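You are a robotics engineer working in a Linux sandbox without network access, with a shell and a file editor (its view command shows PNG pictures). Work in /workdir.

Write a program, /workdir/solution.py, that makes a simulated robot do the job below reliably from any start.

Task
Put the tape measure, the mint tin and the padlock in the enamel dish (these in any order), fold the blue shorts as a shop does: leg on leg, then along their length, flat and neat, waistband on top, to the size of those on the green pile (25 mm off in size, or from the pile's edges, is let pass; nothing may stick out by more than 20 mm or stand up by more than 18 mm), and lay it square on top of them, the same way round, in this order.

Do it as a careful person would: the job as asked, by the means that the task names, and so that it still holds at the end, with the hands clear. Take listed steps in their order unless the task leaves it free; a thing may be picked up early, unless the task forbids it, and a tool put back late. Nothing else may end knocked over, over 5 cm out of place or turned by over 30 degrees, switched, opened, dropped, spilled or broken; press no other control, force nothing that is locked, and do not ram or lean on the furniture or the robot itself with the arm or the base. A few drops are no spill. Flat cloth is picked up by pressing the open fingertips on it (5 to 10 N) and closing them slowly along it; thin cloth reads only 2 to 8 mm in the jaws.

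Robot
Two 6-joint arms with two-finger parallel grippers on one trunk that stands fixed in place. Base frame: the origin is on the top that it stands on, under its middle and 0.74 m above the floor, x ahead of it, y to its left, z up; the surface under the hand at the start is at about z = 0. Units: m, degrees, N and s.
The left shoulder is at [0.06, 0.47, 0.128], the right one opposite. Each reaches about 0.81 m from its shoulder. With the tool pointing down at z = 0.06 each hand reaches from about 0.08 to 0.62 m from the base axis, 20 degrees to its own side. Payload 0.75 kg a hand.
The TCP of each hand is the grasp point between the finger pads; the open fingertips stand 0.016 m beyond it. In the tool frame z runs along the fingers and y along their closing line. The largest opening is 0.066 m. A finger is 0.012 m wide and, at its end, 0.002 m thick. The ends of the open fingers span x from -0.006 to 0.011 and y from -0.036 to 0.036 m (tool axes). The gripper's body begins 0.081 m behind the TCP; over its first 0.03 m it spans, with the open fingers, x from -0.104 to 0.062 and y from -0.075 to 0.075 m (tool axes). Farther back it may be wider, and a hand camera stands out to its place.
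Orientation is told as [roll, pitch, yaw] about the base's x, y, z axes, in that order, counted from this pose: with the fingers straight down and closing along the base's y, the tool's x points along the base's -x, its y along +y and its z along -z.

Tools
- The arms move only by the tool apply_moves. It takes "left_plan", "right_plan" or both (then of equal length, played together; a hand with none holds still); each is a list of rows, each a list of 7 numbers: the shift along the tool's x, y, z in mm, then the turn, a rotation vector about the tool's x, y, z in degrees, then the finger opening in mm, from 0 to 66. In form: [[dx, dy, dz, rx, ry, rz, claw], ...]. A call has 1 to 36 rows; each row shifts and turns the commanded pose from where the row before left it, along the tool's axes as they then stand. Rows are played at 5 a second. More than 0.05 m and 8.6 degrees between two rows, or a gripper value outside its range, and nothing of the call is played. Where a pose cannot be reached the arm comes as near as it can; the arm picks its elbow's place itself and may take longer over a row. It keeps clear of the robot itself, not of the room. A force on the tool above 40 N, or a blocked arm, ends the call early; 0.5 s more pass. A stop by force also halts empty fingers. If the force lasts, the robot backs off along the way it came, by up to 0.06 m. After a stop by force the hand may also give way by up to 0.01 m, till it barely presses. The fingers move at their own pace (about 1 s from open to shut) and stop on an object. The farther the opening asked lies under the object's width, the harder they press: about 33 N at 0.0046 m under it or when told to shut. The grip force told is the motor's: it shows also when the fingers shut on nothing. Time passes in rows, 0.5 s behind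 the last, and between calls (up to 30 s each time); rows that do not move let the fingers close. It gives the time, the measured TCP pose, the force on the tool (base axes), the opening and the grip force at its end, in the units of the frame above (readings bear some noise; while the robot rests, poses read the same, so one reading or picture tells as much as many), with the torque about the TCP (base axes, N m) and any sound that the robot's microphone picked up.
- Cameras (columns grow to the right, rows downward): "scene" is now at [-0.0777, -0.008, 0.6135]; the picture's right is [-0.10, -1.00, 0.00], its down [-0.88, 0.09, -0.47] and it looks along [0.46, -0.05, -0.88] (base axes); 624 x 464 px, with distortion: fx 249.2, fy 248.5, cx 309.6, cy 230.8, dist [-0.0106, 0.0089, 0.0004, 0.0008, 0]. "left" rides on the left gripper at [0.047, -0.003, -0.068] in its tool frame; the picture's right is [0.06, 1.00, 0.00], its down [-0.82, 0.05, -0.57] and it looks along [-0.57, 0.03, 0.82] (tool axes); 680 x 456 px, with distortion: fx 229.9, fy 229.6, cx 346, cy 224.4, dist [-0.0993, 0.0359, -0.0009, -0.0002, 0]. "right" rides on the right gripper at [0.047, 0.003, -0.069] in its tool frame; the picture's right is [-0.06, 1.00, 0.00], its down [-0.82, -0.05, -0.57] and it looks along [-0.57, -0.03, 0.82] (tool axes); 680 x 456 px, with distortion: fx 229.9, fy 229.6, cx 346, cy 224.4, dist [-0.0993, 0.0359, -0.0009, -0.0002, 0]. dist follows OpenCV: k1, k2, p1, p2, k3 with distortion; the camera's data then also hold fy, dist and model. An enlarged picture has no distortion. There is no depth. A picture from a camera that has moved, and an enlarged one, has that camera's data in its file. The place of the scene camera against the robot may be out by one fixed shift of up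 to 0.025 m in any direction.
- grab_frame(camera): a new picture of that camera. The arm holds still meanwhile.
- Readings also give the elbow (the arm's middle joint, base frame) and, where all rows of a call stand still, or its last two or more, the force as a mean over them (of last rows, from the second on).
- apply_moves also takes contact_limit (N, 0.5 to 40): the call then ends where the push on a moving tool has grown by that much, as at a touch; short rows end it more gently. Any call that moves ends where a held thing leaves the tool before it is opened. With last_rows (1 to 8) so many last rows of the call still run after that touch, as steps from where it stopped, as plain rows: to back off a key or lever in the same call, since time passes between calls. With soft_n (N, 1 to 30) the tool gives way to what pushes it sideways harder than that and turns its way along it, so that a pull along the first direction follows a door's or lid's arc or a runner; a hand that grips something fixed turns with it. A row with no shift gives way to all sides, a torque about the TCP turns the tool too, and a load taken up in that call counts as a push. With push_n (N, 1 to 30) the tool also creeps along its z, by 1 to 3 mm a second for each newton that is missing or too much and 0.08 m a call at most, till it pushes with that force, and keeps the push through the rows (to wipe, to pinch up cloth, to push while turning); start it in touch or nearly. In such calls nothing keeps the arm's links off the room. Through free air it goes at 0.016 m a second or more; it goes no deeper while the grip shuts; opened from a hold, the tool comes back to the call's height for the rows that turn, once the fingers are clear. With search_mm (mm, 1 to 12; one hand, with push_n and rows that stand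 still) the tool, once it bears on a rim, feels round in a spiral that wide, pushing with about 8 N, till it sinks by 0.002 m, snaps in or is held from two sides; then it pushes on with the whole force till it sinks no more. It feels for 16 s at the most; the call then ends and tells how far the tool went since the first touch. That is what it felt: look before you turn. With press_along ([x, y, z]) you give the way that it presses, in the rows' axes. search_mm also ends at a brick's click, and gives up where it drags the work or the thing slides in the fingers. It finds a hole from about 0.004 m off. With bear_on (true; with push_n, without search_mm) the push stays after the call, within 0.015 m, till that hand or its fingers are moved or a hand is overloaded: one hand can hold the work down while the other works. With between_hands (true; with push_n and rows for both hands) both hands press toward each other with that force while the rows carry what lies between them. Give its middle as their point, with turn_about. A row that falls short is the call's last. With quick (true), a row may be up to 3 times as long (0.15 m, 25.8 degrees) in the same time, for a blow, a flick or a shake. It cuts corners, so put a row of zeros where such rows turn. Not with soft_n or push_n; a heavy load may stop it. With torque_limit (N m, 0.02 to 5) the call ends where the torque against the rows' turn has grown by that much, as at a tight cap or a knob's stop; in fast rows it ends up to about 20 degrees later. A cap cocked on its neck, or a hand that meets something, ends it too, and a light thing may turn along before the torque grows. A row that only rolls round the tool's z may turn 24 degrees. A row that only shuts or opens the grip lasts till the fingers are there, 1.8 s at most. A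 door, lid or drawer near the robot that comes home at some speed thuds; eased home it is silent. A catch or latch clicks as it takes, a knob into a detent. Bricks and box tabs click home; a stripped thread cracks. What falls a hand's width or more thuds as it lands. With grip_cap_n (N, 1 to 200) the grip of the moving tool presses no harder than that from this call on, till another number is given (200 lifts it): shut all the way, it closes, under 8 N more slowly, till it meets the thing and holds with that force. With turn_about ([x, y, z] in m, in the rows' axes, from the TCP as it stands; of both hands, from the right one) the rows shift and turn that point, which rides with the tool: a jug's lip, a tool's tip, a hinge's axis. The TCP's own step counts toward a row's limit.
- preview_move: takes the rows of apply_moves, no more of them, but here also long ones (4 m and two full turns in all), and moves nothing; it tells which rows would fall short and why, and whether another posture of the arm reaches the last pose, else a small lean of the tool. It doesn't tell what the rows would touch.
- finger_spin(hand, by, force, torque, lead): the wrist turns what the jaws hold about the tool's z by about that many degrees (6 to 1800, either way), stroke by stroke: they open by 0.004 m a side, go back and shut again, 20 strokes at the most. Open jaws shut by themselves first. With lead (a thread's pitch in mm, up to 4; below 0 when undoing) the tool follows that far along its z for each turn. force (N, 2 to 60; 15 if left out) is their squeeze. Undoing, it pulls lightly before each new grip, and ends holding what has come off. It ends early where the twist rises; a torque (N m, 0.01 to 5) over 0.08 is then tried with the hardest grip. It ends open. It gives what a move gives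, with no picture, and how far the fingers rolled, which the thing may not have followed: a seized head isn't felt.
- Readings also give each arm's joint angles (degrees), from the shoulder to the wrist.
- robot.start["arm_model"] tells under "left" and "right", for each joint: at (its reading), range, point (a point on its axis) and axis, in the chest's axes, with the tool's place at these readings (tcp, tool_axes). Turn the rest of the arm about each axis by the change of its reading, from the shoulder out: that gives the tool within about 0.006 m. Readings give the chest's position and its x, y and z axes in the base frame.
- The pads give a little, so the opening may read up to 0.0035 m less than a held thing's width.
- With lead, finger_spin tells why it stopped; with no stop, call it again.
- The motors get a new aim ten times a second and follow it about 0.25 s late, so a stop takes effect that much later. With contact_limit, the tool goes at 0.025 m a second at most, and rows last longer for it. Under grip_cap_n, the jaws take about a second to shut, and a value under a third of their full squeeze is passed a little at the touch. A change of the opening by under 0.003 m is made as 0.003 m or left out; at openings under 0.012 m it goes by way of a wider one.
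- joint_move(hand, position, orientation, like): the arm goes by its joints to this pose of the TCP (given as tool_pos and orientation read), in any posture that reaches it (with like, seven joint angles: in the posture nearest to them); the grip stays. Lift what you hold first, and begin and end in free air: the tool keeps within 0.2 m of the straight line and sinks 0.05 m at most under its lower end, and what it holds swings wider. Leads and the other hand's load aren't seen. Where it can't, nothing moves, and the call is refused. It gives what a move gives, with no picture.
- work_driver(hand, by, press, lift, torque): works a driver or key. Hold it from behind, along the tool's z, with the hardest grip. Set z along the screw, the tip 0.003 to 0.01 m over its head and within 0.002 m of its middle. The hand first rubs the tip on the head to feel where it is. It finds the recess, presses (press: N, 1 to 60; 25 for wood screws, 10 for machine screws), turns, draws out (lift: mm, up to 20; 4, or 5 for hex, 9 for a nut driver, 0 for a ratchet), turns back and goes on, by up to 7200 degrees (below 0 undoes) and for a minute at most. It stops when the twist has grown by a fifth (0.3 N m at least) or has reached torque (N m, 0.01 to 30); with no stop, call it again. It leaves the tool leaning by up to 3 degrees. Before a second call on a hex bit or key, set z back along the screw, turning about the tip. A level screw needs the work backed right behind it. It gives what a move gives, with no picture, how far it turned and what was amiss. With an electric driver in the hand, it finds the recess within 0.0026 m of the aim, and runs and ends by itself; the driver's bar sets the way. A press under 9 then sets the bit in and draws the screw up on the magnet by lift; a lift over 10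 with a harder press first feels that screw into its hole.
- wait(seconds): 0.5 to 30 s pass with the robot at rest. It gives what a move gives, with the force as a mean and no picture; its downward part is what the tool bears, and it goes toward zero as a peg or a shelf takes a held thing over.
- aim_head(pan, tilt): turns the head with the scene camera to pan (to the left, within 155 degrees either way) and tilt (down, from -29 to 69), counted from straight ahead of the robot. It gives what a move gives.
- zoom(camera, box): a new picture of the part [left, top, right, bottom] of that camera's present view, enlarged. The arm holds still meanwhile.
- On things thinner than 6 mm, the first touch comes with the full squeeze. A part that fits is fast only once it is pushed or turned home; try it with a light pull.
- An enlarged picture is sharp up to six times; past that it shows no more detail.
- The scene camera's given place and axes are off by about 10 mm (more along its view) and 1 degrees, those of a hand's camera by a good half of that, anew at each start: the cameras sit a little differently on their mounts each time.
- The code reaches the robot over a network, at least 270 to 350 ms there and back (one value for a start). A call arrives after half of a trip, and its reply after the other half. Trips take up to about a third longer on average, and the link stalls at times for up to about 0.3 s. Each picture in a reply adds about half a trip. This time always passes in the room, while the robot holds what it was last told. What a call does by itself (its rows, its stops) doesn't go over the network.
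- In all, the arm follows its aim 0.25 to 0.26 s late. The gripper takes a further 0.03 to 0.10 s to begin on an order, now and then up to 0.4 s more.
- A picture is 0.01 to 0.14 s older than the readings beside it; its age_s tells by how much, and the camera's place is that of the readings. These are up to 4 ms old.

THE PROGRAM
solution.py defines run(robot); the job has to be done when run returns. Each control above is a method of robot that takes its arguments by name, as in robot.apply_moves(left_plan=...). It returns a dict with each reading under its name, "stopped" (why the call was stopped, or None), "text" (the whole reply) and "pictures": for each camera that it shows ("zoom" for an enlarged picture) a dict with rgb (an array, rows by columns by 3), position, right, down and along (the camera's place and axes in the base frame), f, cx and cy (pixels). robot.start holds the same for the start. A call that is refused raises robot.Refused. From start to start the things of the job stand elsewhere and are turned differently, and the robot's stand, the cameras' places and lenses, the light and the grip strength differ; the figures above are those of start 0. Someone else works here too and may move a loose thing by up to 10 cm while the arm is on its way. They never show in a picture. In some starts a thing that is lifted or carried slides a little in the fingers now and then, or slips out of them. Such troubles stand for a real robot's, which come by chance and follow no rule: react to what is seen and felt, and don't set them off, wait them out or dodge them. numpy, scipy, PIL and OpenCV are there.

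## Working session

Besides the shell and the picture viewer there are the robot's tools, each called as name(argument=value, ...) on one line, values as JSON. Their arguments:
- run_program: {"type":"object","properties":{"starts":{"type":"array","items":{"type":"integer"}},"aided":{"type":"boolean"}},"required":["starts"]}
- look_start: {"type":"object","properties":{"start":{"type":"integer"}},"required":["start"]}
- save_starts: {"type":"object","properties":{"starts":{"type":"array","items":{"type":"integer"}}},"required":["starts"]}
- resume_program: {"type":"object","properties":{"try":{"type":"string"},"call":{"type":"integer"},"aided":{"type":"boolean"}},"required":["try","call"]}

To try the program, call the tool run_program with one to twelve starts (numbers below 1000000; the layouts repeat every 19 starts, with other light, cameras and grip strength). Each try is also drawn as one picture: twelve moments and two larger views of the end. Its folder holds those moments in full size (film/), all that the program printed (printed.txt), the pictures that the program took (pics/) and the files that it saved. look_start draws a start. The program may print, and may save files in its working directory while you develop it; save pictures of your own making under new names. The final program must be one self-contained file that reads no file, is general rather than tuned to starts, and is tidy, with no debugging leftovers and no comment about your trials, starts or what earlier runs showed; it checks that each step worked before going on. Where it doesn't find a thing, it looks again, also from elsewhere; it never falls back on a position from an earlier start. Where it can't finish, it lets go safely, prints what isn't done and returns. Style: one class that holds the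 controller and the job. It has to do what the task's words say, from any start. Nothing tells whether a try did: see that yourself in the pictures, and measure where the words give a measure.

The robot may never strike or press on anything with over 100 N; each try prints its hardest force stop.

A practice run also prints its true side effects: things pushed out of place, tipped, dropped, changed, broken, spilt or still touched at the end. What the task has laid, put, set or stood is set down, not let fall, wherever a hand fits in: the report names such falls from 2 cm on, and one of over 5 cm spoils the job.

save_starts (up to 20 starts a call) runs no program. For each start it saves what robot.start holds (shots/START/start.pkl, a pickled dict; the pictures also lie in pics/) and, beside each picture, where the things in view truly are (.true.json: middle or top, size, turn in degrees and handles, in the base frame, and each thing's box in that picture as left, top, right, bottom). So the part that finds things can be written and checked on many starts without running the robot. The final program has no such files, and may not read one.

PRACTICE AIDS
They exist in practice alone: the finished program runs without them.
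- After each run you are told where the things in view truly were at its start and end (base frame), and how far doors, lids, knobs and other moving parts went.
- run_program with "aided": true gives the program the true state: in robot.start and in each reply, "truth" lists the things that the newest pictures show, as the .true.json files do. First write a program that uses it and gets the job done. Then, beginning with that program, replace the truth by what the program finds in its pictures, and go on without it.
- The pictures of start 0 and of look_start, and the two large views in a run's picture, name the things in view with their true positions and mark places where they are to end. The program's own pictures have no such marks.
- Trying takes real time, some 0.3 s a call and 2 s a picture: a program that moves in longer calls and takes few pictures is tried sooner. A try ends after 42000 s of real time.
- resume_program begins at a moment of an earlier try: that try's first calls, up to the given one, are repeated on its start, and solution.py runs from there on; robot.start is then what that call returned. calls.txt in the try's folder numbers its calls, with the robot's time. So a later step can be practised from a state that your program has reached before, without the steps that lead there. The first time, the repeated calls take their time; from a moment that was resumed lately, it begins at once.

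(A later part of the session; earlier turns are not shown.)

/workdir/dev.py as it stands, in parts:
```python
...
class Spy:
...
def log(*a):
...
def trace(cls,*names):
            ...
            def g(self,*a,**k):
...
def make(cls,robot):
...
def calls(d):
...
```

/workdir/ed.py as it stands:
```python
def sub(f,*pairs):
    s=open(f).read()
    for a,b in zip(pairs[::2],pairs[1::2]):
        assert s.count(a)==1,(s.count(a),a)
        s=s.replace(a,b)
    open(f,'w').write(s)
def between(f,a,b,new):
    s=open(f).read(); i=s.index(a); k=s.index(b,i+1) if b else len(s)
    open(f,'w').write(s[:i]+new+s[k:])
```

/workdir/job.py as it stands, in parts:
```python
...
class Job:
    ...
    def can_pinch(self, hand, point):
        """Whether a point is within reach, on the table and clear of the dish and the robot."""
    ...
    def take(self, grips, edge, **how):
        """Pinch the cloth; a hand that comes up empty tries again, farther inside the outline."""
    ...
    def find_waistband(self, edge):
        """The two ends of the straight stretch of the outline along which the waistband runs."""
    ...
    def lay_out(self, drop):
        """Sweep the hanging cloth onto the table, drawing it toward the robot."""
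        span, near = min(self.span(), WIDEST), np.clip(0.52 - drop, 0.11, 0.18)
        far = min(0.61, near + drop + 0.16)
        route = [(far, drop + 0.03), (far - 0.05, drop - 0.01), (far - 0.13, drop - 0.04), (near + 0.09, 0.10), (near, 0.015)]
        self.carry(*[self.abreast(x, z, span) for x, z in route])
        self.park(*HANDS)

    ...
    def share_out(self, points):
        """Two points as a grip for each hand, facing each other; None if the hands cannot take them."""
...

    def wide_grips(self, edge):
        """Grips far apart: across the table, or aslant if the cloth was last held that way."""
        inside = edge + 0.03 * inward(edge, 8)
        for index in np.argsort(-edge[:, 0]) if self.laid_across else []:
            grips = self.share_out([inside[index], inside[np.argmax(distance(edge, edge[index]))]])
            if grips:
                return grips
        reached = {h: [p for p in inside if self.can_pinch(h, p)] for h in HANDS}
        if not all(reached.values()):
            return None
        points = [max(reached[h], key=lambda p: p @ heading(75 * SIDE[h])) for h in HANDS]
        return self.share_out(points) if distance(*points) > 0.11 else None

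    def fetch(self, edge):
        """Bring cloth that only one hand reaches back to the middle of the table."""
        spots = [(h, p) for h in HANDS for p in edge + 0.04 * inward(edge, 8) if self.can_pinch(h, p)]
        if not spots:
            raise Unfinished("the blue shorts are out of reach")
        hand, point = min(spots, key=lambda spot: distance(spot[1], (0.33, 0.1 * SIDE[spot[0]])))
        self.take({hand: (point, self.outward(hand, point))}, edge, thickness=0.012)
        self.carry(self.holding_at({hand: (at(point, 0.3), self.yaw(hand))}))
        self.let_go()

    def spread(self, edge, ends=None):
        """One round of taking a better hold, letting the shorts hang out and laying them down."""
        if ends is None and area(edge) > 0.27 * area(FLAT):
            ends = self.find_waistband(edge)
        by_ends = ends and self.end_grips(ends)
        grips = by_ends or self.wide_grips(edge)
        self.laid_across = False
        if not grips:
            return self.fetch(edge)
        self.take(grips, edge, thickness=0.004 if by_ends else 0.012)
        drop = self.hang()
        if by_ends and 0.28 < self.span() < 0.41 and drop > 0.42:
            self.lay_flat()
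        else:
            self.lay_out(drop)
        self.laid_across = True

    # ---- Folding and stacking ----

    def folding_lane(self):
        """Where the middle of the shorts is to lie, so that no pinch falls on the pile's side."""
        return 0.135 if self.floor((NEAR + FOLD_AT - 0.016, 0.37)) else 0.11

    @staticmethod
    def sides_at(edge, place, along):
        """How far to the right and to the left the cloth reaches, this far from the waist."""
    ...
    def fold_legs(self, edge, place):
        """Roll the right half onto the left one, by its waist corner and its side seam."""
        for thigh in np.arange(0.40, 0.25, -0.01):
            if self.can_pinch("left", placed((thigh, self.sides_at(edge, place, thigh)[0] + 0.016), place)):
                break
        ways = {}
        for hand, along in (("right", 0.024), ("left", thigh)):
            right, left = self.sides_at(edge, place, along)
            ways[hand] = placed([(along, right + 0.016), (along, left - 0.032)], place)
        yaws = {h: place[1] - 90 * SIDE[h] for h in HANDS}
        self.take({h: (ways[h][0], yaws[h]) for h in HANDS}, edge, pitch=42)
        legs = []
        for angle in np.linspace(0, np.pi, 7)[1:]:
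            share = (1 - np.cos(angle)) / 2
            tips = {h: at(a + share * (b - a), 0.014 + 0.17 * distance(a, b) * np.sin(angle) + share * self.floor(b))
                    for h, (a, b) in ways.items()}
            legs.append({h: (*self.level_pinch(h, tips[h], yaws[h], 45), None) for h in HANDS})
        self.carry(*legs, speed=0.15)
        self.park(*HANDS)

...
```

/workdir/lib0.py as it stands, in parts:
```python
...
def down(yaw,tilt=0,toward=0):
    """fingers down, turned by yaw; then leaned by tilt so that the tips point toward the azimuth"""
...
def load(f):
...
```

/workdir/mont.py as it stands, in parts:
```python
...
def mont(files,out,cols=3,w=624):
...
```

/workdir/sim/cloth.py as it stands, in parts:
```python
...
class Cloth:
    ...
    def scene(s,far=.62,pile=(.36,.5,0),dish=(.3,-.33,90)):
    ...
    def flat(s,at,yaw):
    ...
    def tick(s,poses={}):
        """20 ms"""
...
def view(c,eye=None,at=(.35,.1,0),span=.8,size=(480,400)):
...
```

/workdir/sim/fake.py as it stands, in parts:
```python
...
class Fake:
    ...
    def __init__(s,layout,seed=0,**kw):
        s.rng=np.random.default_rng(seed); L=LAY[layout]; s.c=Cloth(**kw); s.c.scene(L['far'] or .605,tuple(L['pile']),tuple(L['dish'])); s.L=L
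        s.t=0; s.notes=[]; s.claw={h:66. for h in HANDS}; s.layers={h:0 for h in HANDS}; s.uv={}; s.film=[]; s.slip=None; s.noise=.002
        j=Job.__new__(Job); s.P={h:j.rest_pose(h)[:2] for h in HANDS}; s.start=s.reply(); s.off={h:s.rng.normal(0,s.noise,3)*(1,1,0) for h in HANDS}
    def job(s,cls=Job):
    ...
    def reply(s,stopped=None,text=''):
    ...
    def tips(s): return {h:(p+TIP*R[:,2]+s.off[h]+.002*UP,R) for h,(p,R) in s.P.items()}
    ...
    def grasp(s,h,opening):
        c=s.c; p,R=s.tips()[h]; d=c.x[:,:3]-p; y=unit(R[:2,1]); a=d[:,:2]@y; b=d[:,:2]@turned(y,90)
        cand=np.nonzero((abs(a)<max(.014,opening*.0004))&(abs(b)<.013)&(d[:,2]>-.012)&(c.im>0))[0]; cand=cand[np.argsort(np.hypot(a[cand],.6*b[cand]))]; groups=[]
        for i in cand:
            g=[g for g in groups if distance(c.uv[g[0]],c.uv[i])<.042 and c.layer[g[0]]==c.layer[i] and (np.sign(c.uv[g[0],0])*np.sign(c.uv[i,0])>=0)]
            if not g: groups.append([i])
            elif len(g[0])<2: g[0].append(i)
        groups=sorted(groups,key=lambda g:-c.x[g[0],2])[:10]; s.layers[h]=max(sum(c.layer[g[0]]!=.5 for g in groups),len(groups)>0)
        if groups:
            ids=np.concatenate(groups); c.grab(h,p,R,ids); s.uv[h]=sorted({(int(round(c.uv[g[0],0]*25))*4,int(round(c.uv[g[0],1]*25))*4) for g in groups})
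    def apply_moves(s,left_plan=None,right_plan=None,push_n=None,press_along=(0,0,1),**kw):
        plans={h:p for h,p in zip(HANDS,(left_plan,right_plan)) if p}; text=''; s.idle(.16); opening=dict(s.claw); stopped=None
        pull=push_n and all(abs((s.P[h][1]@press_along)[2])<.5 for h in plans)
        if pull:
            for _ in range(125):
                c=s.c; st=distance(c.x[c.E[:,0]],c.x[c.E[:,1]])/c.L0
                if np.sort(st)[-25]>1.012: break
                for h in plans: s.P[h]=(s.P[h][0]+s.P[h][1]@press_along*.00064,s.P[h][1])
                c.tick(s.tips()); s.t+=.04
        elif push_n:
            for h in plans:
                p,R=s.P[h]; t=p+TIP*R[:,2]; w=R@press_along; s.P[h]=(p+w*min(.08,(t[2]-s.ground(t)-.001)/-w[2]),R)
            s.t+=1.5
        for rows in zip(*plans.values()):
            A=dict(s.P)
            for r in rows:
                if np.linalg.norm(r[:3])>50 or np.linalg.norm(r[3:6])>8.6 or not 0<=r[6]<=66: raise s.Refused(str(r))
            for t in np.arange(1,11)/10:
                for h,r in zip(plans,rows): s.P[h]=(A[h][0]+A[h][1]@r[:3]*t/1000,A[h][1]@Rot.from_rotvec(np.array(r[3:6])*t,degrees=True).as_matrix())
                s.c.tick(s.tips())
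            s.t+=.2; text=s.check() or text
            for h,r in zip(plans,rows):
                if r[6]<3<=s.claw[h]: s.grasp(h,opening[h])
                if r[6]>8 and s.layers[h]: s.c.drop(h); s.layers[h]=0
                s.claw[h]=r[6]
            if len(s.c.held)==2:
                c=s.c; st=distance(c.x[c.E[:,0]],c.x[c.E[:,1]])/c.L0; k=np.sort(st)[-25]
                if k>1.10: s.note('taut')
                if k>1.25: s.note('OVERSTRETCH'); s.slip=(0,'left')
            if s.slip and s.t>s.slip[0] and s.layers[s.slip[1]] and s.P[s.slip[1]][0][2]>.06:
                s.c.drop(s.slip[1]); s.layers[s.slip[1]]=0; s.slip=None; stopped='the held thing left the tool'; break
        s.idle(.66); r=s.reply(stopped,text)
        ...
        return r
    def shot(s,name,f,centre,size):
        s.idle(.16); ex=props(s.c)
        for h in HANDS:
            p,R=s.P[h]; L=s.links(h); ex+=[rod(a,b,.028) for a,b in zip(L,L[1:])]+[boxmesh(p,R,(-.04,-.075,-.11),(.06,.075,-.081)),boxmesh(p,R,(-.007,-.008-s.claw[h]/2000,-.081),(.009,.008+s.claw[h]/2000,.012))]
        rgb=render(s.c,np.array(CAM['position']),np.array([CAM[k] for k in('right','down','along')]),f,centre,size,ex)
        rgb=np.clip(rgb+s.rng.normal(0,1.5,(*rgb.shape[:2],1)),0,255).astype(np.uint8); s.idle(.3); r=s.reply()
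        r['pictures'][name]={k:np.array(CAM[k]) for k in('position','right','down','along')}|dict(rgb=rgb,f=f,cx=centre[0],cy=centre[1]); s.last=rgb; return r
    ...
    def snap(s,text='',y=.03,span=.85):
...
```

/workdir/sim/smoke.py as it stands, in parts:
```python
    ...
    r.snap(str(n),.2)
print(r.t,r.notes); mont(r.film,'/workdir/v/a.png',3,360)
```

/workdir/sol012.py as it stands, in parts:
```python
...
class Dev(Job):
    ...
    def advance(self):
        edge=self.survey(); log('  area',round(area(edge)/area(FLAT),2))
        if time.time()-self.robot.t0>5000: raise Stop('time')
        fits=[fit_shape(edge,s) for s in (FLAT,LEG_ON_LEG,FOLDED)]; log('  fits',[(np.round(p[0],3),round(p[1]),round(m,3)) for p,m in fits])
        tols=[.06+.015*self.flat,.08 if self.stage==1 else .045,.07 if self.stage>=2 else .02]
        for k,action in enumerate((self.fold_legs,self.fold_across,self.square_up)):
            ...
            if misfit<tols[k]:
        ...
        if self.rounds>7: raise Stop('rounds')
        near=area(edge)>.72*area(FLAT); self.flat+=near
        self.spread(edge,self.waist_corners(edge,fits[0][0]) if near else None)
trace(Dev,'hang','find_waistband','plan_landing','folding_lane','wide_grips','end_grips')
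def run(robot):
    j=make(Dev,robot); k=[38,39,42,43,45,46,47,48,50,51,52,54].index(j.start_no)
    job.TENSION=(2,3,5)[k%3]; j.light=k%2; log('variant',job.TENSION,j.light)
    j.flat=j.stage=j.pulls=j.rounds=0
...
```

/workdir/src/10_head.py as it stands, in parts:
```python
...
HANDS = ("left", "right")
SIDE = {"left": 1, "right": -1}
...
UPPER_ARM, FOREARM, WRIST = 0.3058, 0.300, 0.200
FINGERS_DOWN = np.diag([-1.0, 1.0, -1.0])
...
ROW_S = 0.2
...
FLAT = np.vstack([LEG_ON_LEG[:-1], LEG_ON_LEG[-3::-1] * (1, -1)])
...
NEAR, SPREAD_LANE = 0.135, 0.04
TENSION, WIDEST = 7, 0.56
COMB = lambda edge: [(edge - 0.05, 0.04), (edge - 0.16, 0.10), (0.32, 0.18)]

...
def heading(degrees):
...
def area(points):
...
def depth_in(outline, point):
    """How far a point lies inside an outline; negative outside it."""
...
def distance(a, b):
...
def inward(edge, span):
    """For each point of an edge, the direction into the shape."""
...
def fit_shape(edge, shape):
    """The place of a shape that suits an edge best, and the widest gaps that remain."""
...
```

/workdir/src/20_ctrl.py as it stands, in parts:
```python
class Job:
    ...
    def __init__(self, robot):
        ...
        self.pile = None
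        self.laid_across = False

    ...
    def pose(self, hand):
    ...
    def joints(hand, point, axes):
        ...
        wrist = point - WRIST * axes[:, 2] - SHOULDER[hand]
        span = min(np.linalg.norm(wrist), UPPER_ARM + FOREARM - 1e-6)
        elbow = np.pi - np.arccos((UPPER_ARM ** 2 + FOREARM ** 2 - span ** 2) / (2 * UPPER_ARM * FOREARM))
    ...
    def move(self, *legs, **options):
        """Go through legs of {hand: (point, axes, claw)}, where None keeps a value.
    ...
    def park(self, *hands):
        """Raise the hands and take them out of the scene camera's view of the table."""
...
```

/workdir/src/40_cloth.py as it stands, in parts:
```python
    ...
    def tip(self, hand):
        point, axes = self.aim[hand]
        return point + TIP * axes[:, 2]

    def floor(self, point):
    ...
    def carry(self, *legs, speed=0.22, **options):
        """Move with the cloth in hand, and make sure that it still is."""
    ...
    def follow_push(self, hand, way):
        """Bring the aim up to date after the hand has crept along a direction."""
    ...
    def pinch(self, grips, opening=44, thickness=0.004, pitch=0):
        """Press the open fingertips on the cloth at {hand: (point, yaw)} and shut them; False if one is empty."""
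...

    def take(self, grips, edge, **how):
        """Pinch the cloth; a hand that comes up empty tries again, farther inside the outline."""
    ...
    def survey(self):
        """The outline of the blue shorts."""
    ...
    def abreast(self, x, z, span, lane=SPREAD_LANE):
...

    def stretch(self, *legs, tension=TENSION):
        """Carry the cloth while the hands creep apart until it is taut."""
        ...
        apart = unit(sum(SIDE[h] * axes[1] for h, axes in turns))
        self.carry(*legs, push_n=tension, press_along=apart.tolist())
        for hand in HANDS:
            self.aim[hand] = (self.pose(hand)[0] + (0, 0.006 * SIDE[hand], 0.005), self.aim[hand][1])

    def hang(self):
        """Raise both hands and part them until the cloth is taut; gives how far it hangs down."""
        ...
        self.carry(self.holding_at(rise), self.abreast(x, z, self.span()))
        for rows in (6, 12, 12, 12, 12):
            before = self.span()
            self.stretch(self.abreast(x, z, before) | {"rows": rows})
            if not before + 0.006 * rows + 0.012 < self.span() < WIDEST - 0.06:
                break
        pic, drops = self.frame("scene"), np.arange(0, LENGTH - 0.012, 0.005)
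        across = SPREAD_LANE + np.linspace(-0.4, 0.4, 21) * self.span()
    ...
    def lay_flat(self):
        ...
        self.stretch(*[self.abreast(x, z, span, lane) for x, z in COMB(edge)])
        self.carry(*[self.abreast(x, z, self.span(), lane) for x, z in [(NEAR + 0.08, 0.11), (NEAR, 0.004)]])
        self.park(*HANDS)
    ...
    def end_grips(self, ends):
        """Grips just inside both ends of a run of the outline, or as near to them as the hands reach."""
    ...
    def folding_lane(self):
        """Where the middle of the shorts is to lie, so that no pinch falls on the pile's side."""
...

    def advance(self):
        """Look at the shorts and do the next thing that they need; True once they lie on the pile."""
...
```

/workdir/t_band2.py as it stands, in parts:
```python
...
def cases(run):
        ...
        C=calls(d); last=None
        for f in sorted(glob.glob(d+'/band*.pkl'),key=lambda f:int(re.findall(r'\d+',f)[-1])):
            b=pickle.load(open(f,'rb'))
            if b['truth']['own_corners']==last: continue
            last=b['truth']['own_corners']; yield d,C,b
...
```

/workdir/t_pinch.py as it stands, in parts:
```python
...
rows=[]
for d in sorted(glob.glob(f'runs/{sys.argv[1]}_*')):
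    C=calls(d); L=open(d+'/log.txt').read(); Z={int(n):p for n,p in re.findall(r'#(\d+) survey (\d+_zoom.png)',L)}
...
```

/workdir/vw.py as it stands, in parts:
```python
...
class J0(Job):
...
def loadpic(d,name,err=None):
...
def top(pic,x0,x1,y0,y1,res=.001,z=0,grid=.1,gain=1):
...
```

```bash
cd /workdir; export OMP_NUM_THREADS=1 OPENBLAS_NUM_THREADS=1
python3 - <<'EOF'
from ed import *
f='src/40_cloth.py'
sub(f,'''            self.aim[hand] = (self.pose(hand)[0] + (0, 0.006 * SIDE[hand], 0.005), self.aim[hand][1])
''','''            self.follow_push(hand, self.aim[hand][1] @ apart)
''','def stretch(self, *legs, tension=TENSION)','def stretch(self, *legs)','push_n=tension','push_n=TENSION',
'''        for rows in (6, 12, 12, 12, 12):
            before = self.span()
            self.stretch(self.abreast(x, z, before) | {"rows": rows})
            if not before + 0.006 * rows + 0.012 < self.span() < WIDEST - 0.06:
                break
''','''        for gain in (0.055, 0.10, 0.14, 0.14):
            before = self.span()
            gain = min(gain, WIDEST - before)
            if gain > 0.03:
                self.stretch(self.abreast(x, z, before) | {"rows": gain / (CREEP * TENSION * ROW_S)})
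            if self.span() < before + 0.75 * gain:
                break
''')
sub('src/10_head.py','TENSION, WIDEST = 7, 0.56\n','# The pull that stretches them, how fast each newton of it parts the hands, and the widest hold.\nTENSION, CREEP, WIDEST = 7, 0.0056, 0.56\n')
between('sim/fake.py','        pull=push_n and','        elif push_n:','''        pull=push_n and all(s.claw[h]==0 for h in plans); way={h:s.P[h][1]@press_along for h in plans}
        if pull: pass
''')
sub('sim/fake.py','''                s.c.tick(s.tips())
            s.t+=.2''','''                s.c.tick(s.tips())
                if pull:
                    c=s.c; st=np.sort(distance(c.x[c.E[:,0]],c.x[c.E[:,1]])/c.L0)[-25]
                    for h in plans: A[h]=(A[h][0]+way[h]*.0028*push_n*.02*np.clip((1.016-st)/.004,-1,1),A[h][1])
            s.t+=.2''','''    def shot(s,''','''    def joint_move(s,hand,position,orientation,like=None):
        s.P[hand]=(np.array(position),Rot.from_euler('xyz',orientation,degrees=True).as_matrix()@FINGERS_DOWN); s.t+=3; return s.reply()
    def shot(s,''')
EOF
sh build.sh
cat > sim/e3.py <<'EOF'
from fake import *
from multiprocessing import Pool
import traceback
class Plain(Job):
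    def lay_flat(s):
        span,lane=s.span(),s.folding_lane()
        s.carry(*[s.abreast(x,z,span,lane) for x,z in[(.61,.495),(.56,.455),(.48,.425),(.225,.1),(.135,.004)]]); s.park(*HANDS)
def run(a):
    k,cls=a; r=Fake(k,k,soft=.3,sub=5,c=.010); j=r.job(cls); c=r.c; L=r.L
    c.scene(.9,(5,5,0),(5,-5,0)); c.flat((.55,.03),180)
    am=r.apply_moves
    try:
        j.pinch(j.end_grips([np.array((.55,.03-.187)),np.array((.55,.03+.187))])); d=j.hang()
        c.scene(L['far'],tuple(L['pile']),tuple(L['dish']))
        def spy(**kw):
            o=am(**kw); r.film.append(view(c,(.0,-.3,.7),(.45,.1,.1),1.0,(400,290))); return o
        r.film.append(view(c,(.0,-.3,.7),(.45,.1,.2),1.0,(400,290))); r.apply_moves=spy
        t=r.t; j.lay_flat(); r.film.pop(); r.snap(f'{k} {cls.__name__}',.12); print(k,d,r.t-t,r.notes,fit_shape(j.survey(),FLAT))
    except Exception: traceback.print_exc()
    return r.film if cls is Job else r.film[-1:]
mont(sum(Pool(2).map(run,[(int(k),c) for k in sys.argv[1:] for c in(Job,Plain)],1),[]),'/workdir/v/a.png',6,320)
EOF
cd sim; time timeout 560 python3 e3.py 1 9 11 7
```

```text
1 0.45 13.83999999999998 [] ((array([0.09986307, 0.14081945]), np.float64(-2.2921572998521973)), np.float64(0.08681067536524077))Traceback (most recent call last):
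  File "/workdir/sim/e3.py", line 18, in run
    t=r.t; j.lay_flat(); r.film.pop(); r.snap(f'{k} {cls.__name__}',.12); print(k,d,r.t-t,r.notes,fit_shape(j.survey(),FLAT))
           ~~~~~~~~~~^^
  File "/workdir/job.py", line 840, in lay_flat
    self.stretch(*[self.abreast(x, z, span, lane) for x, z in COMB(edge)])
    ~~~~~~~~~~~~^^^^^^^^^^^^^^^^^^^^^^^^^^^^^^^^^^^^^^^^^^^^^^^^^^^^^^^^^^
  File "/workdir/job.py", line 805, in stretch
    self.carry(*legs, push_n=TENSION, press_along=apart.tolist())
    ~~~~~~~~~~^^^^^^^^^^^^^^^^^^^^^^^^^^^^^^^^^^^^^^^^^^^^^^^^^^^
  File "/workdir/job.py", line 655, in carry
    raise Setback(self.reading["stopped"] or "an arm fell short")
job.Setback: an arm fell short
Traceback (most recent call last):
  File "/workdir/sim/e3.py", line 13, in run
    j.pinch(j.end_grips([np.array((.55,.03-.187)),np.array((.55,.03+.187))])); d=j.hang()
                                                                                 ~~~~~~^^
  File "/workdir/job.py", line 818, in hang
    self.stretch(self.abreast(x, z, before) | {"rows": gain / (CREEP * TENSION * ROW_S)})
    ~~~~~~~~~~~~^^^^^^^^^^^^^^^^^^^^^^^^^^^^^^^^^^^^^^^^^^^^^^^^^^^^^^^^^^^^^^^^^^^^^^^^^
  File "/workdir/job.py", line 805, in stretch
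    self.carry(*legs, push_n=TENSION, press_along=apart.tolist())
    ~~~~~~~~~~^^^^^^^^^^^^^^^^^^^^^^^^^^^^^^^^^^^^^^^^^^^^^^^^^^^
  File "/workdir/job.py", line 655, in carry
    raise Setback(self.reading["stopped"] or "an arm fell short")
job.Setback: an arm fell short
Traceback (most recent call last):
  File "/workdir/sim/e3.py", line 13, in run
    j.pinch(j.end_grips([np.array((.55,.03-.187)),np.array((.55,.03+.187))])); d=j.hang()
                                                                                 ~~~~~~^^
  File "/workdir/job.py", line 818, in hang
    self.stretch(self.abreast(x, z, before) | {"rows": gain / (CREEP * TENSION * ROW_S)})
    ~~~~~~~~~~~~^^^^^^^^^^^^^^^^^^^^^^^^^^^^^^^^^^^^^^^^^^^^^^^^^^^^^^^^^^^^^^^^^^^^^^^^^
  File "/workdir/job.py", line 805, in stretch
    self.carry(*legs, push_n=TENSION, press_along=apart.tolist())
    ~~~~~~~~~~^^^^^^^^^^^^^^^^^^^^^^^^^^^^^^^^^^^^^^^^^^^^^^^^^^^
  File "/workdir/job.py", line 655, in carry
    raise Setback(self.reading["stopped"] or "an arm fell short")
job.Setback: an arm fell short
Traceback (most recent call last):
  File "/workdir/sim/e3.py", line 13, in run
    j.pinch(j.end_grips([np.array((.55,.03-.187)),np.array((.55,.03+.187))])); d=j.hang()
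                                                                                 ~~~~~~^^
  File "/workdir/job.py", line 818, in hang
    self.stretch(self.abreast(x, z, before) | {"rows": gain / (CREEP * TENSION * ROW_S)})
    ~~~~~~~~~~~~^^^^^^^^^^^^^^^^^^^^^^^^^^^^^^^^^^^^^^^^^^^^^^^^^^^^^^^^^^^^^^^^^^^^^^^^^
  File "/workdir/job.py", line 805, in stretch
    self.carry(*legs, push_n=TENSION, press_along=apart.tolist())
    ~~~~~~~~~~^^^^^^^^^^^^^^^^^^^^^^^^^^^^^^^^^^^^^^^^^^^^^^^^^^^
  File "/workdir/job.py", line 655, in carry
    raise Setback(self.reading["stopped"] or "an arm fell short")
job.Setback: an arm fell short
Traceback (most recent call last):
  File "/workdir/sim/e3.py", line 13, in run
    j.pinch(j.end_grips([np.array((.55,.03-.187)),np.array((.55,.03+.187))])); d=j.hang()
                                                                                 ~~~~~~^^
  File "/workdir/job.py", line 818, in hang
    self.stretch(self.abreast(x, z, before) | {"rows": gain / (CREEP * TENSION * ROW_S)})
    ~~~~~~~~~~~~^^^^^^^^^^^^^^^^^^^^^^^^^^^^^^^^^^^^^^^^^^^^^^^^^^^^^^^^^^^^^^^^^^^^^^^^^
  File "/workdir/job.py", line 805, in stretch
    self.carry(*legs, push_n=TENSION, press_along=apart.tolist())
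    ~~~~~~~~~~^^^^^^^^^^^^^^^^^^^^^^^^^^^^^^^^^^^^^^^^^^^^^^^^^^^
  File "/workdir/job.py", line 655, in carry
    raise Setback(self.reading["stopped"] or "an arm fell short")
job.Setback: an arm fell short
Traceback (most recent call last):
  File "/workdir/sim/e3.py", line 13, in run
    j.pinch(j.end_grips([np.array((.55,.03-.187)),np.array((.55,.03+.187))])); d=j.hang()
                                                                                 ~~~~~~^^
  File "/workdir/job.py", line 818, in hang
    self.stretch(self.abreast(x, z, before) | {"rows": gain / (CREEP * TENSION * ROW_S)})
    ~~~~~~~~~~~~^^^^^^^^^^^^^^^^^^^^^^^^^^^^^^^^^^^^^^^^^^^^^^^^^^^^^^^^^^^^^^^^^^^^^^^^^
  File "/workdir/job.py", line 805, in stretch
    self.carry(*legs, push_n=TENSION, press_along=apart.tolist())
    ~~~~~~~~~~^^^^^^^^^^^^^^^^^^^^^^^^^^^^^^^^^^^^^^^^^^^^^^^^^^^
  File "/workdir/job.py", line 655, in carry
    raise Setback(self.reading["stopped"] or "an arm fell short")
job.Setback: an arm fell short
Traceback (most recent call last):
  File "/workdir/sim/e3.py", line 13, in run
    j.pinch(j.end_grips([np.array((.55,.03-.187)),np.array((.55,.03+.187))])); d=j.hang()
                                                                                 ~~~~~~^^
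  File "/workdir/job.py", line 818, in hang
    self.stretch(self.abreast(x, z, before) | {"rows": gain / (CREEP * TENSION * ROW_S)})
    ~~~~~~~~~~~~^^^^^^^^^^^^^^^^^^^^^^^^^^^^^^^^^^^^^^^^^^^^^^^^^^^^^^^^^^^^^^^^^^^^^^^^^
  File "/workdir/job.py", line 805, in stretch
    self.carry(*legs, push_n=TENSION, press_along=apart.tolist())
    ~~~~~~~~~~^^^^^^^^^^^^^^^^^^^^^^^^^^^^^^^^^^^^^^^^^^^^^^^^^^^
  File "/workdir/job.py", line 655, in carry
    raise Setback(self.reading["stopped"] or "an arm fell short")
job.Setback: an arm fell short

real	0m48.066s
user	1m33.978s
sys	0m0.427s
```

View /workdir/v/a.png

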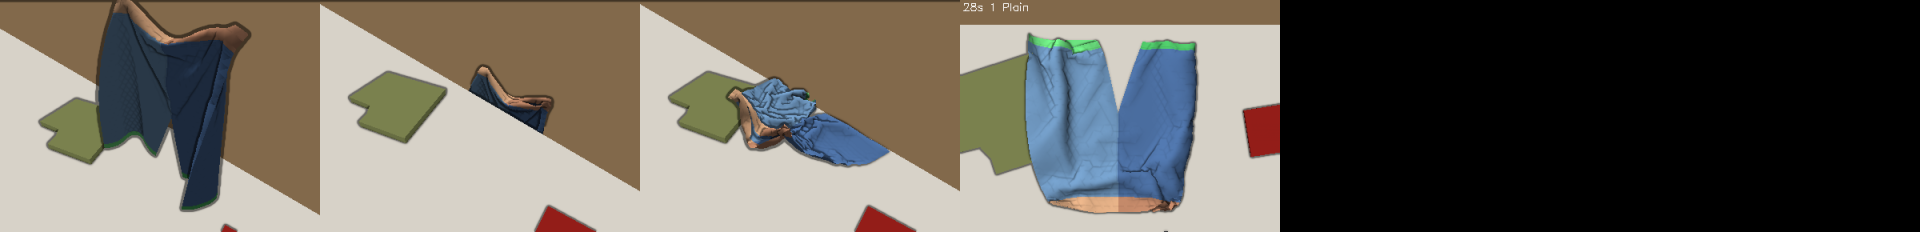

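```bash
cd /workdir; export OMP_NUM_THREADS=1 OPENBLAS_NUM_THREADS=1
python3 - <<'EOF'
from ed import *
sub('sim/fake.py','''                    c=s.c; st=np.sort(distance(c.x[c.E[:,0]],c.x[c.E[:,1]])/c.L0)[-25]
''','''                    c=s.c; a,b=[s.ids[h] for h in HANDS]; st=1.016+.4*((distance(c.x[a,None,:3],c.x[None,b,:3])-distance(c.uv[a,None],c.uv[None,b])).max()-.006)
''','ids=np.concatenate(groups); c.grab','ids=s.ids[h]=np.concatenate(groups); c.grab','s.uv={};','s.uv={}; s.ids={};')
sub('sim/e3.py','traceback.print_exc()','print(traceback.format_exc()[-120:])','c=.010','c=.012')
EOF
cd sim; time timeout 560 python3 e3.py 1 9 11 7
```

```text
1 0.465 14.03999999999998 [] ((array([0.10134618, 0.14301427]), np.float64(-2.325746003989732)), np.float64(0.0807209883537881))
9 0.465 17.479999999999976 [] ((array([0.09896993, 0.11233388]), np.float64(1.1760122395283543)), np.float64(0.05516592547125077))
11 0.465 14.03999999999998 [] ((array([0.10456241, 0.13686488]), np.float64(-0.37321257370478034)), np.float64(0.08052606973331054))
7 0.465 18.279999999999973 [] ((array([0.09907246, 0.13406969]), np.float64(-0.03365444497607177)), np.float64(0.03367658270233308))
1 0.465 17.479999999999976 [] ((array([0.0986781 , 0.13364612]), np.float64(0.1942653931474591)), np.float64(0.03332107369961847))
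9 0.465 13.639999999999981 [] ((array([0.09787052, 0.11393019]), np.float64(0.5801403568437342)), np.float64(0.07365631316040638))
11 0.465 18.07999999999997 [] ((array([0.1045284 , 0.13536306]), np.float64(-1.0668432782492825)), np.float64(0.026655711127529912))
7 0.465 14.03999999999998 [] ((array([0.10642233, 0.14890848]), np.float64(-2.9750188000386735)), np.float64(0.07976649915303002))/workdir/job.py:242: RuntimeWarning: invalid value encountered in arccos
  elbow = np.pi - np.arccos((UPPER_ARM ** 2 + FOREARM ** 2 - span ** 2) / (2 * UPPER_ARM * FOREARM))
/workdir/job.py:242: RuntimeWarning: invalid value encountered in arccos
  elbow = np.pi - np.arccos((UPPER_ARM ** 2 + FOREARM ** 2 - span ** 2) / (2 * UPPER_ARM * FOREARM))

real	1m21.799s
user	2m38.140s
sys	0m0.826s
```

View /workdir/v/a.png

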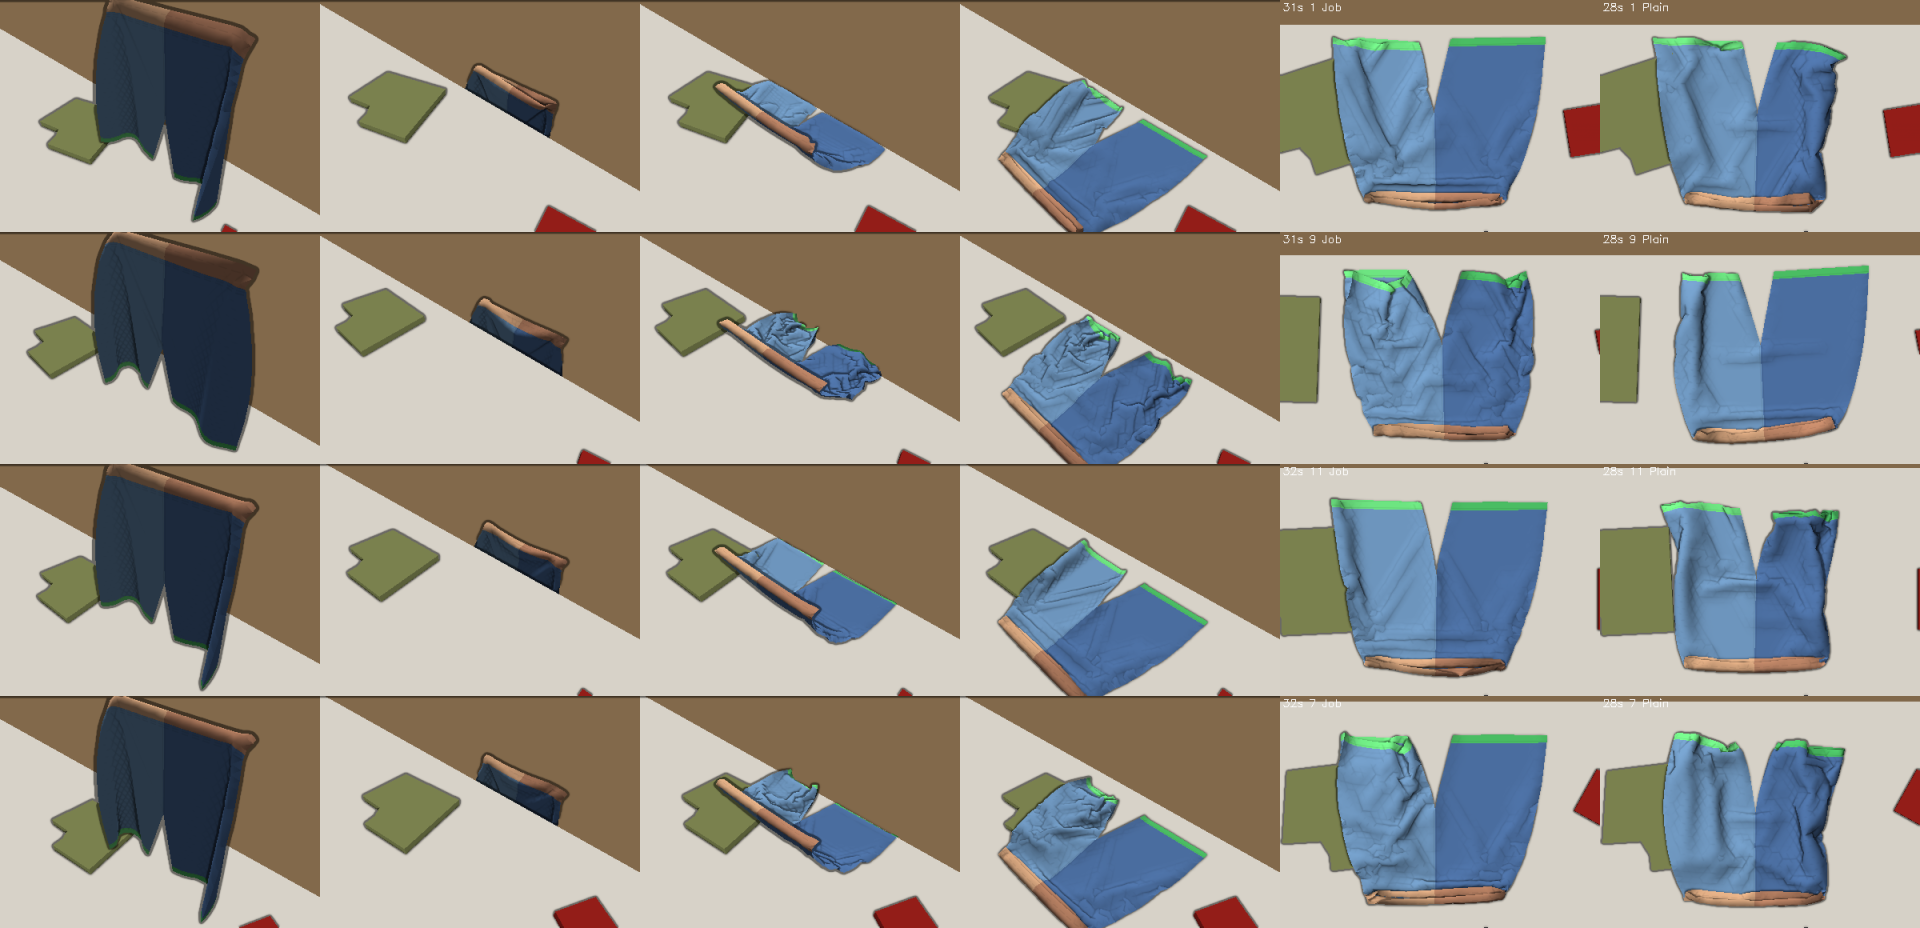

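```bash
cd /workdir; export OMP_NUM_THREADS=1 OPENBLAS_NUM_THREADS=1
python3 - <<'EOF'
from ed import *
sub('src/20_ctrl.py','span = min(np.linalg.norm(wrist), UPPER_ARM + FOREARM - 1e-6)','span = np.clip(np.linalg.norm(wrist), 0.05, UPPER_ARM + FOREARM - 1e-6)')
f='src/40_cloth.py'
sub(f,'''        span, near = min(self.span(), WIDEST), np.clip(0.52 - drop, 0.11, 0.18)
''','''        span, near = self.span(), np.clip(0.54 - drop, NEAR, 0.18)
''',''', (near + 0.09, 0.10), (near, 0.015)]
        self.carry(*[self.abreast(x, z, span) for x, z in route])
''',''', (near + 0.09, 0.10)]
        self.carry(*[self.abreast(x, z, span) for x, z in route], self.abreast(near, 0.015, min(span, 0.52)))
''','(along, right + 0.016), (along, left - 0.032)','(along, right + 0.020), (along, left - 0.034)','[0] + 0.016), place)','[0] + 0.020), place)')
between(f,'    def wide_grips','    def fetch','''    def wide_grips(self, edge, band):
        """Grips far apart: on the legs if the waistband shows, else across the table or aslant."""
        deep = inward(edge, 8)[::3]
        spots = edge[::3]
        inside = spots + deep * (0.03 + 0.016 * np.maximum(-deep[:, :1], 0))
        apart = distance(spots[:, None], spots)
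        if band:
            bonus = distance(spots[:, None], np.linspace(*band)).min(1)
            merit = apart + 1.2 * (bonus[:, None] + bonus)
        elif self.last_hold:
            merit = apart + 4 * spots[:, :1]
        else:
            merit = (spots @ heading(75))[:, None] + spots @ heading(-75)
        reached = np.array([any(self.can_pinch(h, p) for h in HANDS) and depth_in(edge, p) > 0.018 for p in inside])
        pairs = np.argwhere(reached[:, None] & reached & (apart > 0.17))
        return next(filter(None, (self.share_out(inside[pair]) for pair in sorted(pairs, key=lambda p: -merit[p[0], p[1]]))), None)

''')
between(f,'    def spread(self','    # ---- Folding','''    def spread(self, edge, corners=None):
        """One round of taking a better hold, letting the shorts hang out and laying them down.

        A hold by both legs leaves the waistband flat at the far side, and a hold by its ends lays all flat.
        """
        band = corners or area(edge) > 0.27 * area(FLAT) and self.find_waistband(edge)
        enough = 0.17 if self.last_hold == "legs" else 0.27
        grips = (corners or band and (band[1] - band[0])[1] > enough) and self.end_grips(band)
        hold = "waist" if grips else "legs" if band else "any"
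        grips, self.last_hold = grips or self.wide_grips(edge, band), None
        if not grips:
            return self.fetch(edge)
        self.take(grips, edge, **({} if hold == "waist" else {"opening": 54, "thickness": 0.010}))
        drop = self.hang()
        if hold == "waist" and 0.27 < self.span() < 0.41 and drop > 0.42:
            self.lay_flat()
        else:
            self.lay_out(drop)
        self.last_hold = hold

''')
sub('src/10_head.py' if 'laid_across' in open('src/10_head.py').read() else 'src/20_ctrl.py','self.laid_across = False','self.last_hold = None')
EOF
sh build.sh; grep -n laid_across job.py
cat > solution.py <<'EOF'
import sys; sys.path.insert(0,'/workdir')
from dev import *
import job
class Dev(Job):
    def holds(s,h): return True
    def folding_lane(s): return .135
def run(robot):
    j=make(Dev,robot); j.far_edge=.606 if j.start_no==52 else .656; job.TENSION=3
    j.move({h:(None,None,0) for h in HANDS}); j.move(j.abreast(.4,.3,.34),j.abreast(.4,.52,.34))
    try: j.lay_flat()
    except Setback as e: log(e,j.reading['text'][:400])
    log(j.reading['left_joint angles'],j.reading['right_joint angles'])
EOF
```

```text
(no output)
```

run_program(starts=[52,18], aided=true)

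```text
start 52: the program ran to its end; ended at 26 s after 8 calls; force stops 0; side effects: none; picture: runs/014_start52/film.png
truly, at the start (base frame, m): tape measure middle [0.496, -0.394, 0.01], turned 89.0 degrees; pocket dish top [0.26, -0.31, 0.004], turned 90.0 degrees; mint tin middle [0.413, -0.193, 0.009], turned 94.0 degrees; padlock middle [0.419, -0.361, 0.008], turned 104.0 degrees; blue shorts middle [0.225, 0.079, 0.029], its own corners (two of the hem, then the upper outer ends) [[0.305, 0.028, 0.008], [0.298, 0.145, 0.001], [0.148, 0.088, 0.002], [0.267, -0.011, 0.005]], the middle of its top edge [0.16, -0.017, 0.002], 20% lying open; folded green shorts middle [0.36, 0.544, 0.024], turned 92.0 degrees; folded green shorts middle [0.366, 0.557, 0.008], turned 90.0 degrees; enamel dish middle [0.26, -0.31, 0.013], turned 90.0 degrees
truly, at the end (base frame, m): tape measure middle [0.496, -0.394, 0.01], turned 89.0 degrees; pocket dish top [0.26, -0.31, 0.004], turned 90.0 degrees; mint tin middle [0.413, -0.193, 0.009], turned 94.0 degrees; padlock middle [0.419, -0.361, 0.008], turned 104.0 degrees; blue shorts middle [0.225, 0.079, 0.029], its own corners (two of the hem, then the upper outer ends) [[0.305, 0.028, 0.008], [0.298, 0.145, 0.001], [0.148, 0.088, 0.002], [0.267, -0.011, 0.005]], the middle of its top edge [0.16, -0.017, 0.002], 20% lying open; folded green shorts middle [0.36, 0.544, 0.024], turned 92.0 degrees; folded green shorts middle [0.366, 0.557, 0.008], turned 90.0 degrees; enamel dish middle [0.26, -0.31, 0.013], turned 90.0 degrees

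start 18: the program ran to its end; ended at 26 s after 8 calls; force stops 0; side effects: none; picture: runs/014_start18/film.png
truly, at the start (base frame, m): tape measure middle [0.589, -0.346, 0.01], turned 68.0 degrees; pocket dish top [0.31, -0.36, 0.004], turned 90.0 degrees; mint tin middle [0.475, -0.236, 0.009], turned 104.0 degrees; padlock middle [0.589, -0.203, 0.008], turned 75.0 degrees; blue shorts middle [0.289, 0.009, 0.029], its own corners (two of the hem, then the upper outer ends) [[0.356, -0.059, 0.008], [0.376, 0.057, 0.001], [0.217, 0.036, 0.002], [0.309, -0.088, 0.005]], the middle of its top edge [0.204, -0.07, 0.002], 20% lying open; folded green shorts middle [0.328, 0.453, 0.024], turned 103.0 degrees; enamel dish middle [0.31, -0.36, 0.013], turned 90.0 degrees; folded green shorts middle [0.33, 0.459, 0.008], turned 100.0 degrees
truly, at the end (base frame, m): tape measure middle [0.589, -0.346, 0.01], turned 68.0 degrees; pocket dish top [0.31, -0.36, 0.004], turned 90.0 degrees; mint tin middle [0.475, -0.236, 0.009], turned 104.0 degrees; padlock middle [0.589, -0.203, 0.008], turned 75.0 degrees; blue shorts middle [0.289, 0.009, 0.029], its own corners (two of the hem, then the upper outer ends) [[0.356, -0.059, 0.008], [0.376, 0.057, 0.001], [0.217, 0.036, 0.002], [0.309, -0.088, 0.005]], the middle of its top edge [0.204, -0.07, 0.002], 20% lying open; folded green shorts middle [0.328, 0.453, 0.024], turned 103.0 degrees; enamel dish middle [0.31, -0.36, 0.013], turned 90.0 degrees; folded green shorts middle [0.33, 0.459, 0.008], turned 100.0 degrees
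```

```bash
cd /workdir; cut -c1-300 runs/014_start52/log.txt runs/014_start18/log.txt
```

```text
#1 1.7|7 run l p=[0.394 0.468 0.202] e=[ 0. -0.  0.] F=[-0.3, -0.1, 0.6] w=0.0 
#1 1.7|7 run r p=[ 0.248 -0.337  0.347] e=[-1. -0.  0.] F=[-0.5, -0.6, -1.8] w=0.0 
#2 6.9|22 run l p=[0.391 0.214 0.526] e=[ 1. -3. -4.] F=[-0.2, 0.9, -3.4] w=0.0 
#2 6.9|22 run r p=[ 0.396 -0.136  0.521] e=[ 5.  4. -8.] F=[3.1, 2.6, 5.0] w=0.0 
#3 11.7|38 carry l p=[0.661 0.301 0.084] e=[-1.  0. -2.] F=[-8.6, 2.6, -1.3] w=0.0 
#3 11.7|38 carry r p=[ 0.655 -0.039  0.072] e=[-1. -2. -8.] F=[-7.3, -4.7, -0.1] w=0.0 
#4 15.0|51 carry l p=[0.322 0.342 0.196] e=[ 3. 37.  0.] F=[2.6, -1.2, 0.6] w=0.0 
#4 15.0|51 carry r p=[ 0.325 -0.069  0.18 ] e=[  5. -34. -16.] F=[2.9, 5.4, 0.8] w=0.0 
#5 17.2|61 carry l p=[0.139 0.341 0.021] e=[ 4. -3.  1.] F=[-0.1, 0.5, 0.9] w=0.0 
#5 17.2|61 carry r p=[ 0.142 -0.074  0.018] e=[ 7.  0. -2.] F=[-0.8, -2.8, 13.0] w=0.0 
#6 19.3|70 park l p=[0.136 0.344 0.124] e=[ 1. -0. -7.] F=[0.8, 0.0, -1.9] w=36.0 
#6 19.3|70 park r p=[ 0.138 -0.077  0.112] e=[  3.  -3. -18.] F=[0.5, 0.5, -2.0] w=36.0 
[-49.5, -20.7, 0.0, 109.8, -0.1, 92.0, -79.7] [-11.2, -19.0, 0.0, 96.7, -0.2, 103.4, -41.5]
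#1 1.7|5 run l p=[0.397 0.468 0.296] e=[-0.  0.  0.] F=[-1.8, 0.2, -1.1] w=0.0 
#1 1.7|5 run r p=[ 0.3   -0.347  0.3  ] e=[-0. -0.  0.] F=[0.6, -0.2, 0.4] w=0.0 
#2 6.8|25 run l p=[0.392 0.215 0.521] e=[ 2. -3. -9.] F=[1.3, -0.1, -0.2] w=0.0 
#2 6.8|25 run r p=[ 0.393 -0.134  0.52 ] e=[ 3.  5. -9.] F=[1.1, 1.5, 0.1] w=0.0 
#3 11.7|45 carry l p=[0.707 0.299 0.081] e=[-1. -3. -3.] F=[-6.0, -0.2, -0.2] w=0.0 
#3 11.7|45 carry r p=[ 0.705 -0.041  0.068] e=[ 1. -2. -8.] F=[-8.0, -5.7, 0.8] w=0.0 
#4 15.3|59 carry l p=[0.322 0.346 0.197] e=[ 2. 41.  1.] F=[3.0, -1.2, 0.9] w=0.0 
#4 15.3|59 carry r p=[ 0.327 -0.076  0.178] e=[  7. -41. -18.] F=[3.7, 3.9, 0.9] w=0.0 
#5 17.6|80 carry l p=[0.14  0.346 0.023] e=[ 6. -2.  3.] F=[0.1, 0.1, 1.1] w=0.0 
#5 17.6|80 carry r p=[ 0.145 -0.078  0.013] e=[10.  1. -7.] F=[1.1, -3.0, 13.4] w=0.0 
#6 19.9|114 park l p=[0.137 0.35  0.126] e=[ 2.  1. -4.] F=[0.8, 0.6, -2.0] w=35.8 
#6 19.9|114 park r p=[ 0.138 -0.082  0.108] e=[  3.  -3. -22.] F=[-0.2, 0.4, -1.7] w=35.8 
[-49.7, -20.9, 0.0, 109.8, 0.1, 91.9, -80.0] [-11.4, -19.1, 0.0, 97.5, -0.1, 103.3, -41.4]
```

```bash
cd /workdir; export OMP_NUM_THREADS=1 OPENBLAS_NUM_THREADS=1
python3 - <<'EOF'
from ed import *
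f='src/40_cloth.py'
sub(f,'''        point, axes = self.aim[hand]
        self.aim[hand] = (point + ((self.pose(hand)[0] - point) @ way + 0.004) * way, axes)
''','''        point = self.pose(hand)[0]
        lead = self.aim[hand][0] - point
        self.aim[hand] = (point + np.clip(lead + (0.004 - lead @ way) * way, -0.011, 0.011), self.aim[hand][1])
''','(NEAR, 0.004)]])','(NEAR, 0.009)]])')
s=open('sol012.py').read()
a=s.index('    def take('); b=s.index('    def advance')
s=s[:a]+'''    def lay_flat(s):
        s.flat+=1
        if not(s.flat==2 and s.k%2): return super().lay_flat()
        span,lane=s.span(),s.folding_lane(); log('  plain lay')
        s.carry(*[s.abreast(x,z,span,lane) for x,z in[(.61,.495),(.56,.455),(.48,.425),(.225,.1),(.135,.009)]]); s.park(*HANDS)
'''+s[b:]
s=s.replace('>5000','>6000').replace('tols=[.06+.015*self.flat,','tols=[.045+.015*self.flat,').replace("near=area(edge)>.72*area(FLAT); self.flat+=near","near=area(edge)>.78*area(FLAT) and self.last_hold=='waist'")
s=s.replace("k=[38,39,42,43,45,46,47,48,50,51,52,54].index(j.start_no)","k=j.k=[57,58,59,61,62,64,66,67,68,69,71,75].index(j.start_no)").replace("job.TENSION=(2,3,5)[k%3]; j.light=k%2; log('variant',job.TENSION,j.light)","job.TENSION=(7,5,7)[k%3]; log('variant',job.TENSION,k%2)")
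s=s.replace("trace(Dev,","    def hang(s):\n        d=super().hang(); log('  span %.3f'%s.span()); return d\ntrace(Dev,")
open('sol015.py','w').write(s); open('solution.py','w').write(s)
EOF
sh build.sh
cat > t_grip.py <<'EOF'
"""dev: replay the choice of grips on saved outlines"""
from vw import *
import re,sys
from mont import mont
class Got(Exception): pass
class J(J0):
    def stitching_along(s,e): return s.real
    def find_waistband(s,e): s.band=super().find_waistband(e); return s.band
    def take(s,grips,edge,**k): raise Got(grips,k)
ims=[]
for d in sorted(glob.glob(f'runs/{sys.argv[1]}_*')):
    C={c['n']:c for c in calls(d)}; L=open(d+'/log.txt').read()
    for f in sorted(glob.glob(d+'/band*.pkl'),key=lambda f:int(f.split('band')[1][:-4])):
        b=pickle.load(open(f,'rb')); n=b['calls'][0]; j=J(C[n]['cam']); vars(j).update(C[n]['state']); j.last_hold=C[n]['state'].get('last_hold','any'); j.real=b['real']; t=time.time()
        try: j.spread(b['edge'])
        except Got as g: grips,k=g.args
        t=time.time()-t
        pic=loadpic(d,re.search(rf'#{n} survey (\S+)',L)[1],j.camera_error); im=top(pic,.05,.7,-.3,.45,.003,0,0,215/np.percentile(pic['raw']['rgb'],90))
        px=lambda p:(int((.45-p[1])/.003),int((.7-p[0])/.003))
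        if j.band: cv2.line(im,*map(px,j.band),(0,255,255),1)
        for i,p in enumerate(b['truth']['own_corners']): cv2.circle(im,px(p),3,(0,200,0) if i<2 else (0,140,255),-1)
        for h,(p,y) in grips.items(): cv2.drawMarker(im,px(p),(0,0,255) if h=='left' else (255,0,255),1,9,2)
        cv2.putText(im,f'{d.split("start")[1]}#{n} {"" if k else "WAIST"} {t:.1f}s',(2,12),0,.45,(0,0,255)); ims.append(im)
mont(ims,'v/a.png',8,250)
EOF
python3 t_grip.py 012; cp v/a.png v/b.png; timeout 400 python3 sim/smoke.py
```

```text
134.6000000000003 []
```

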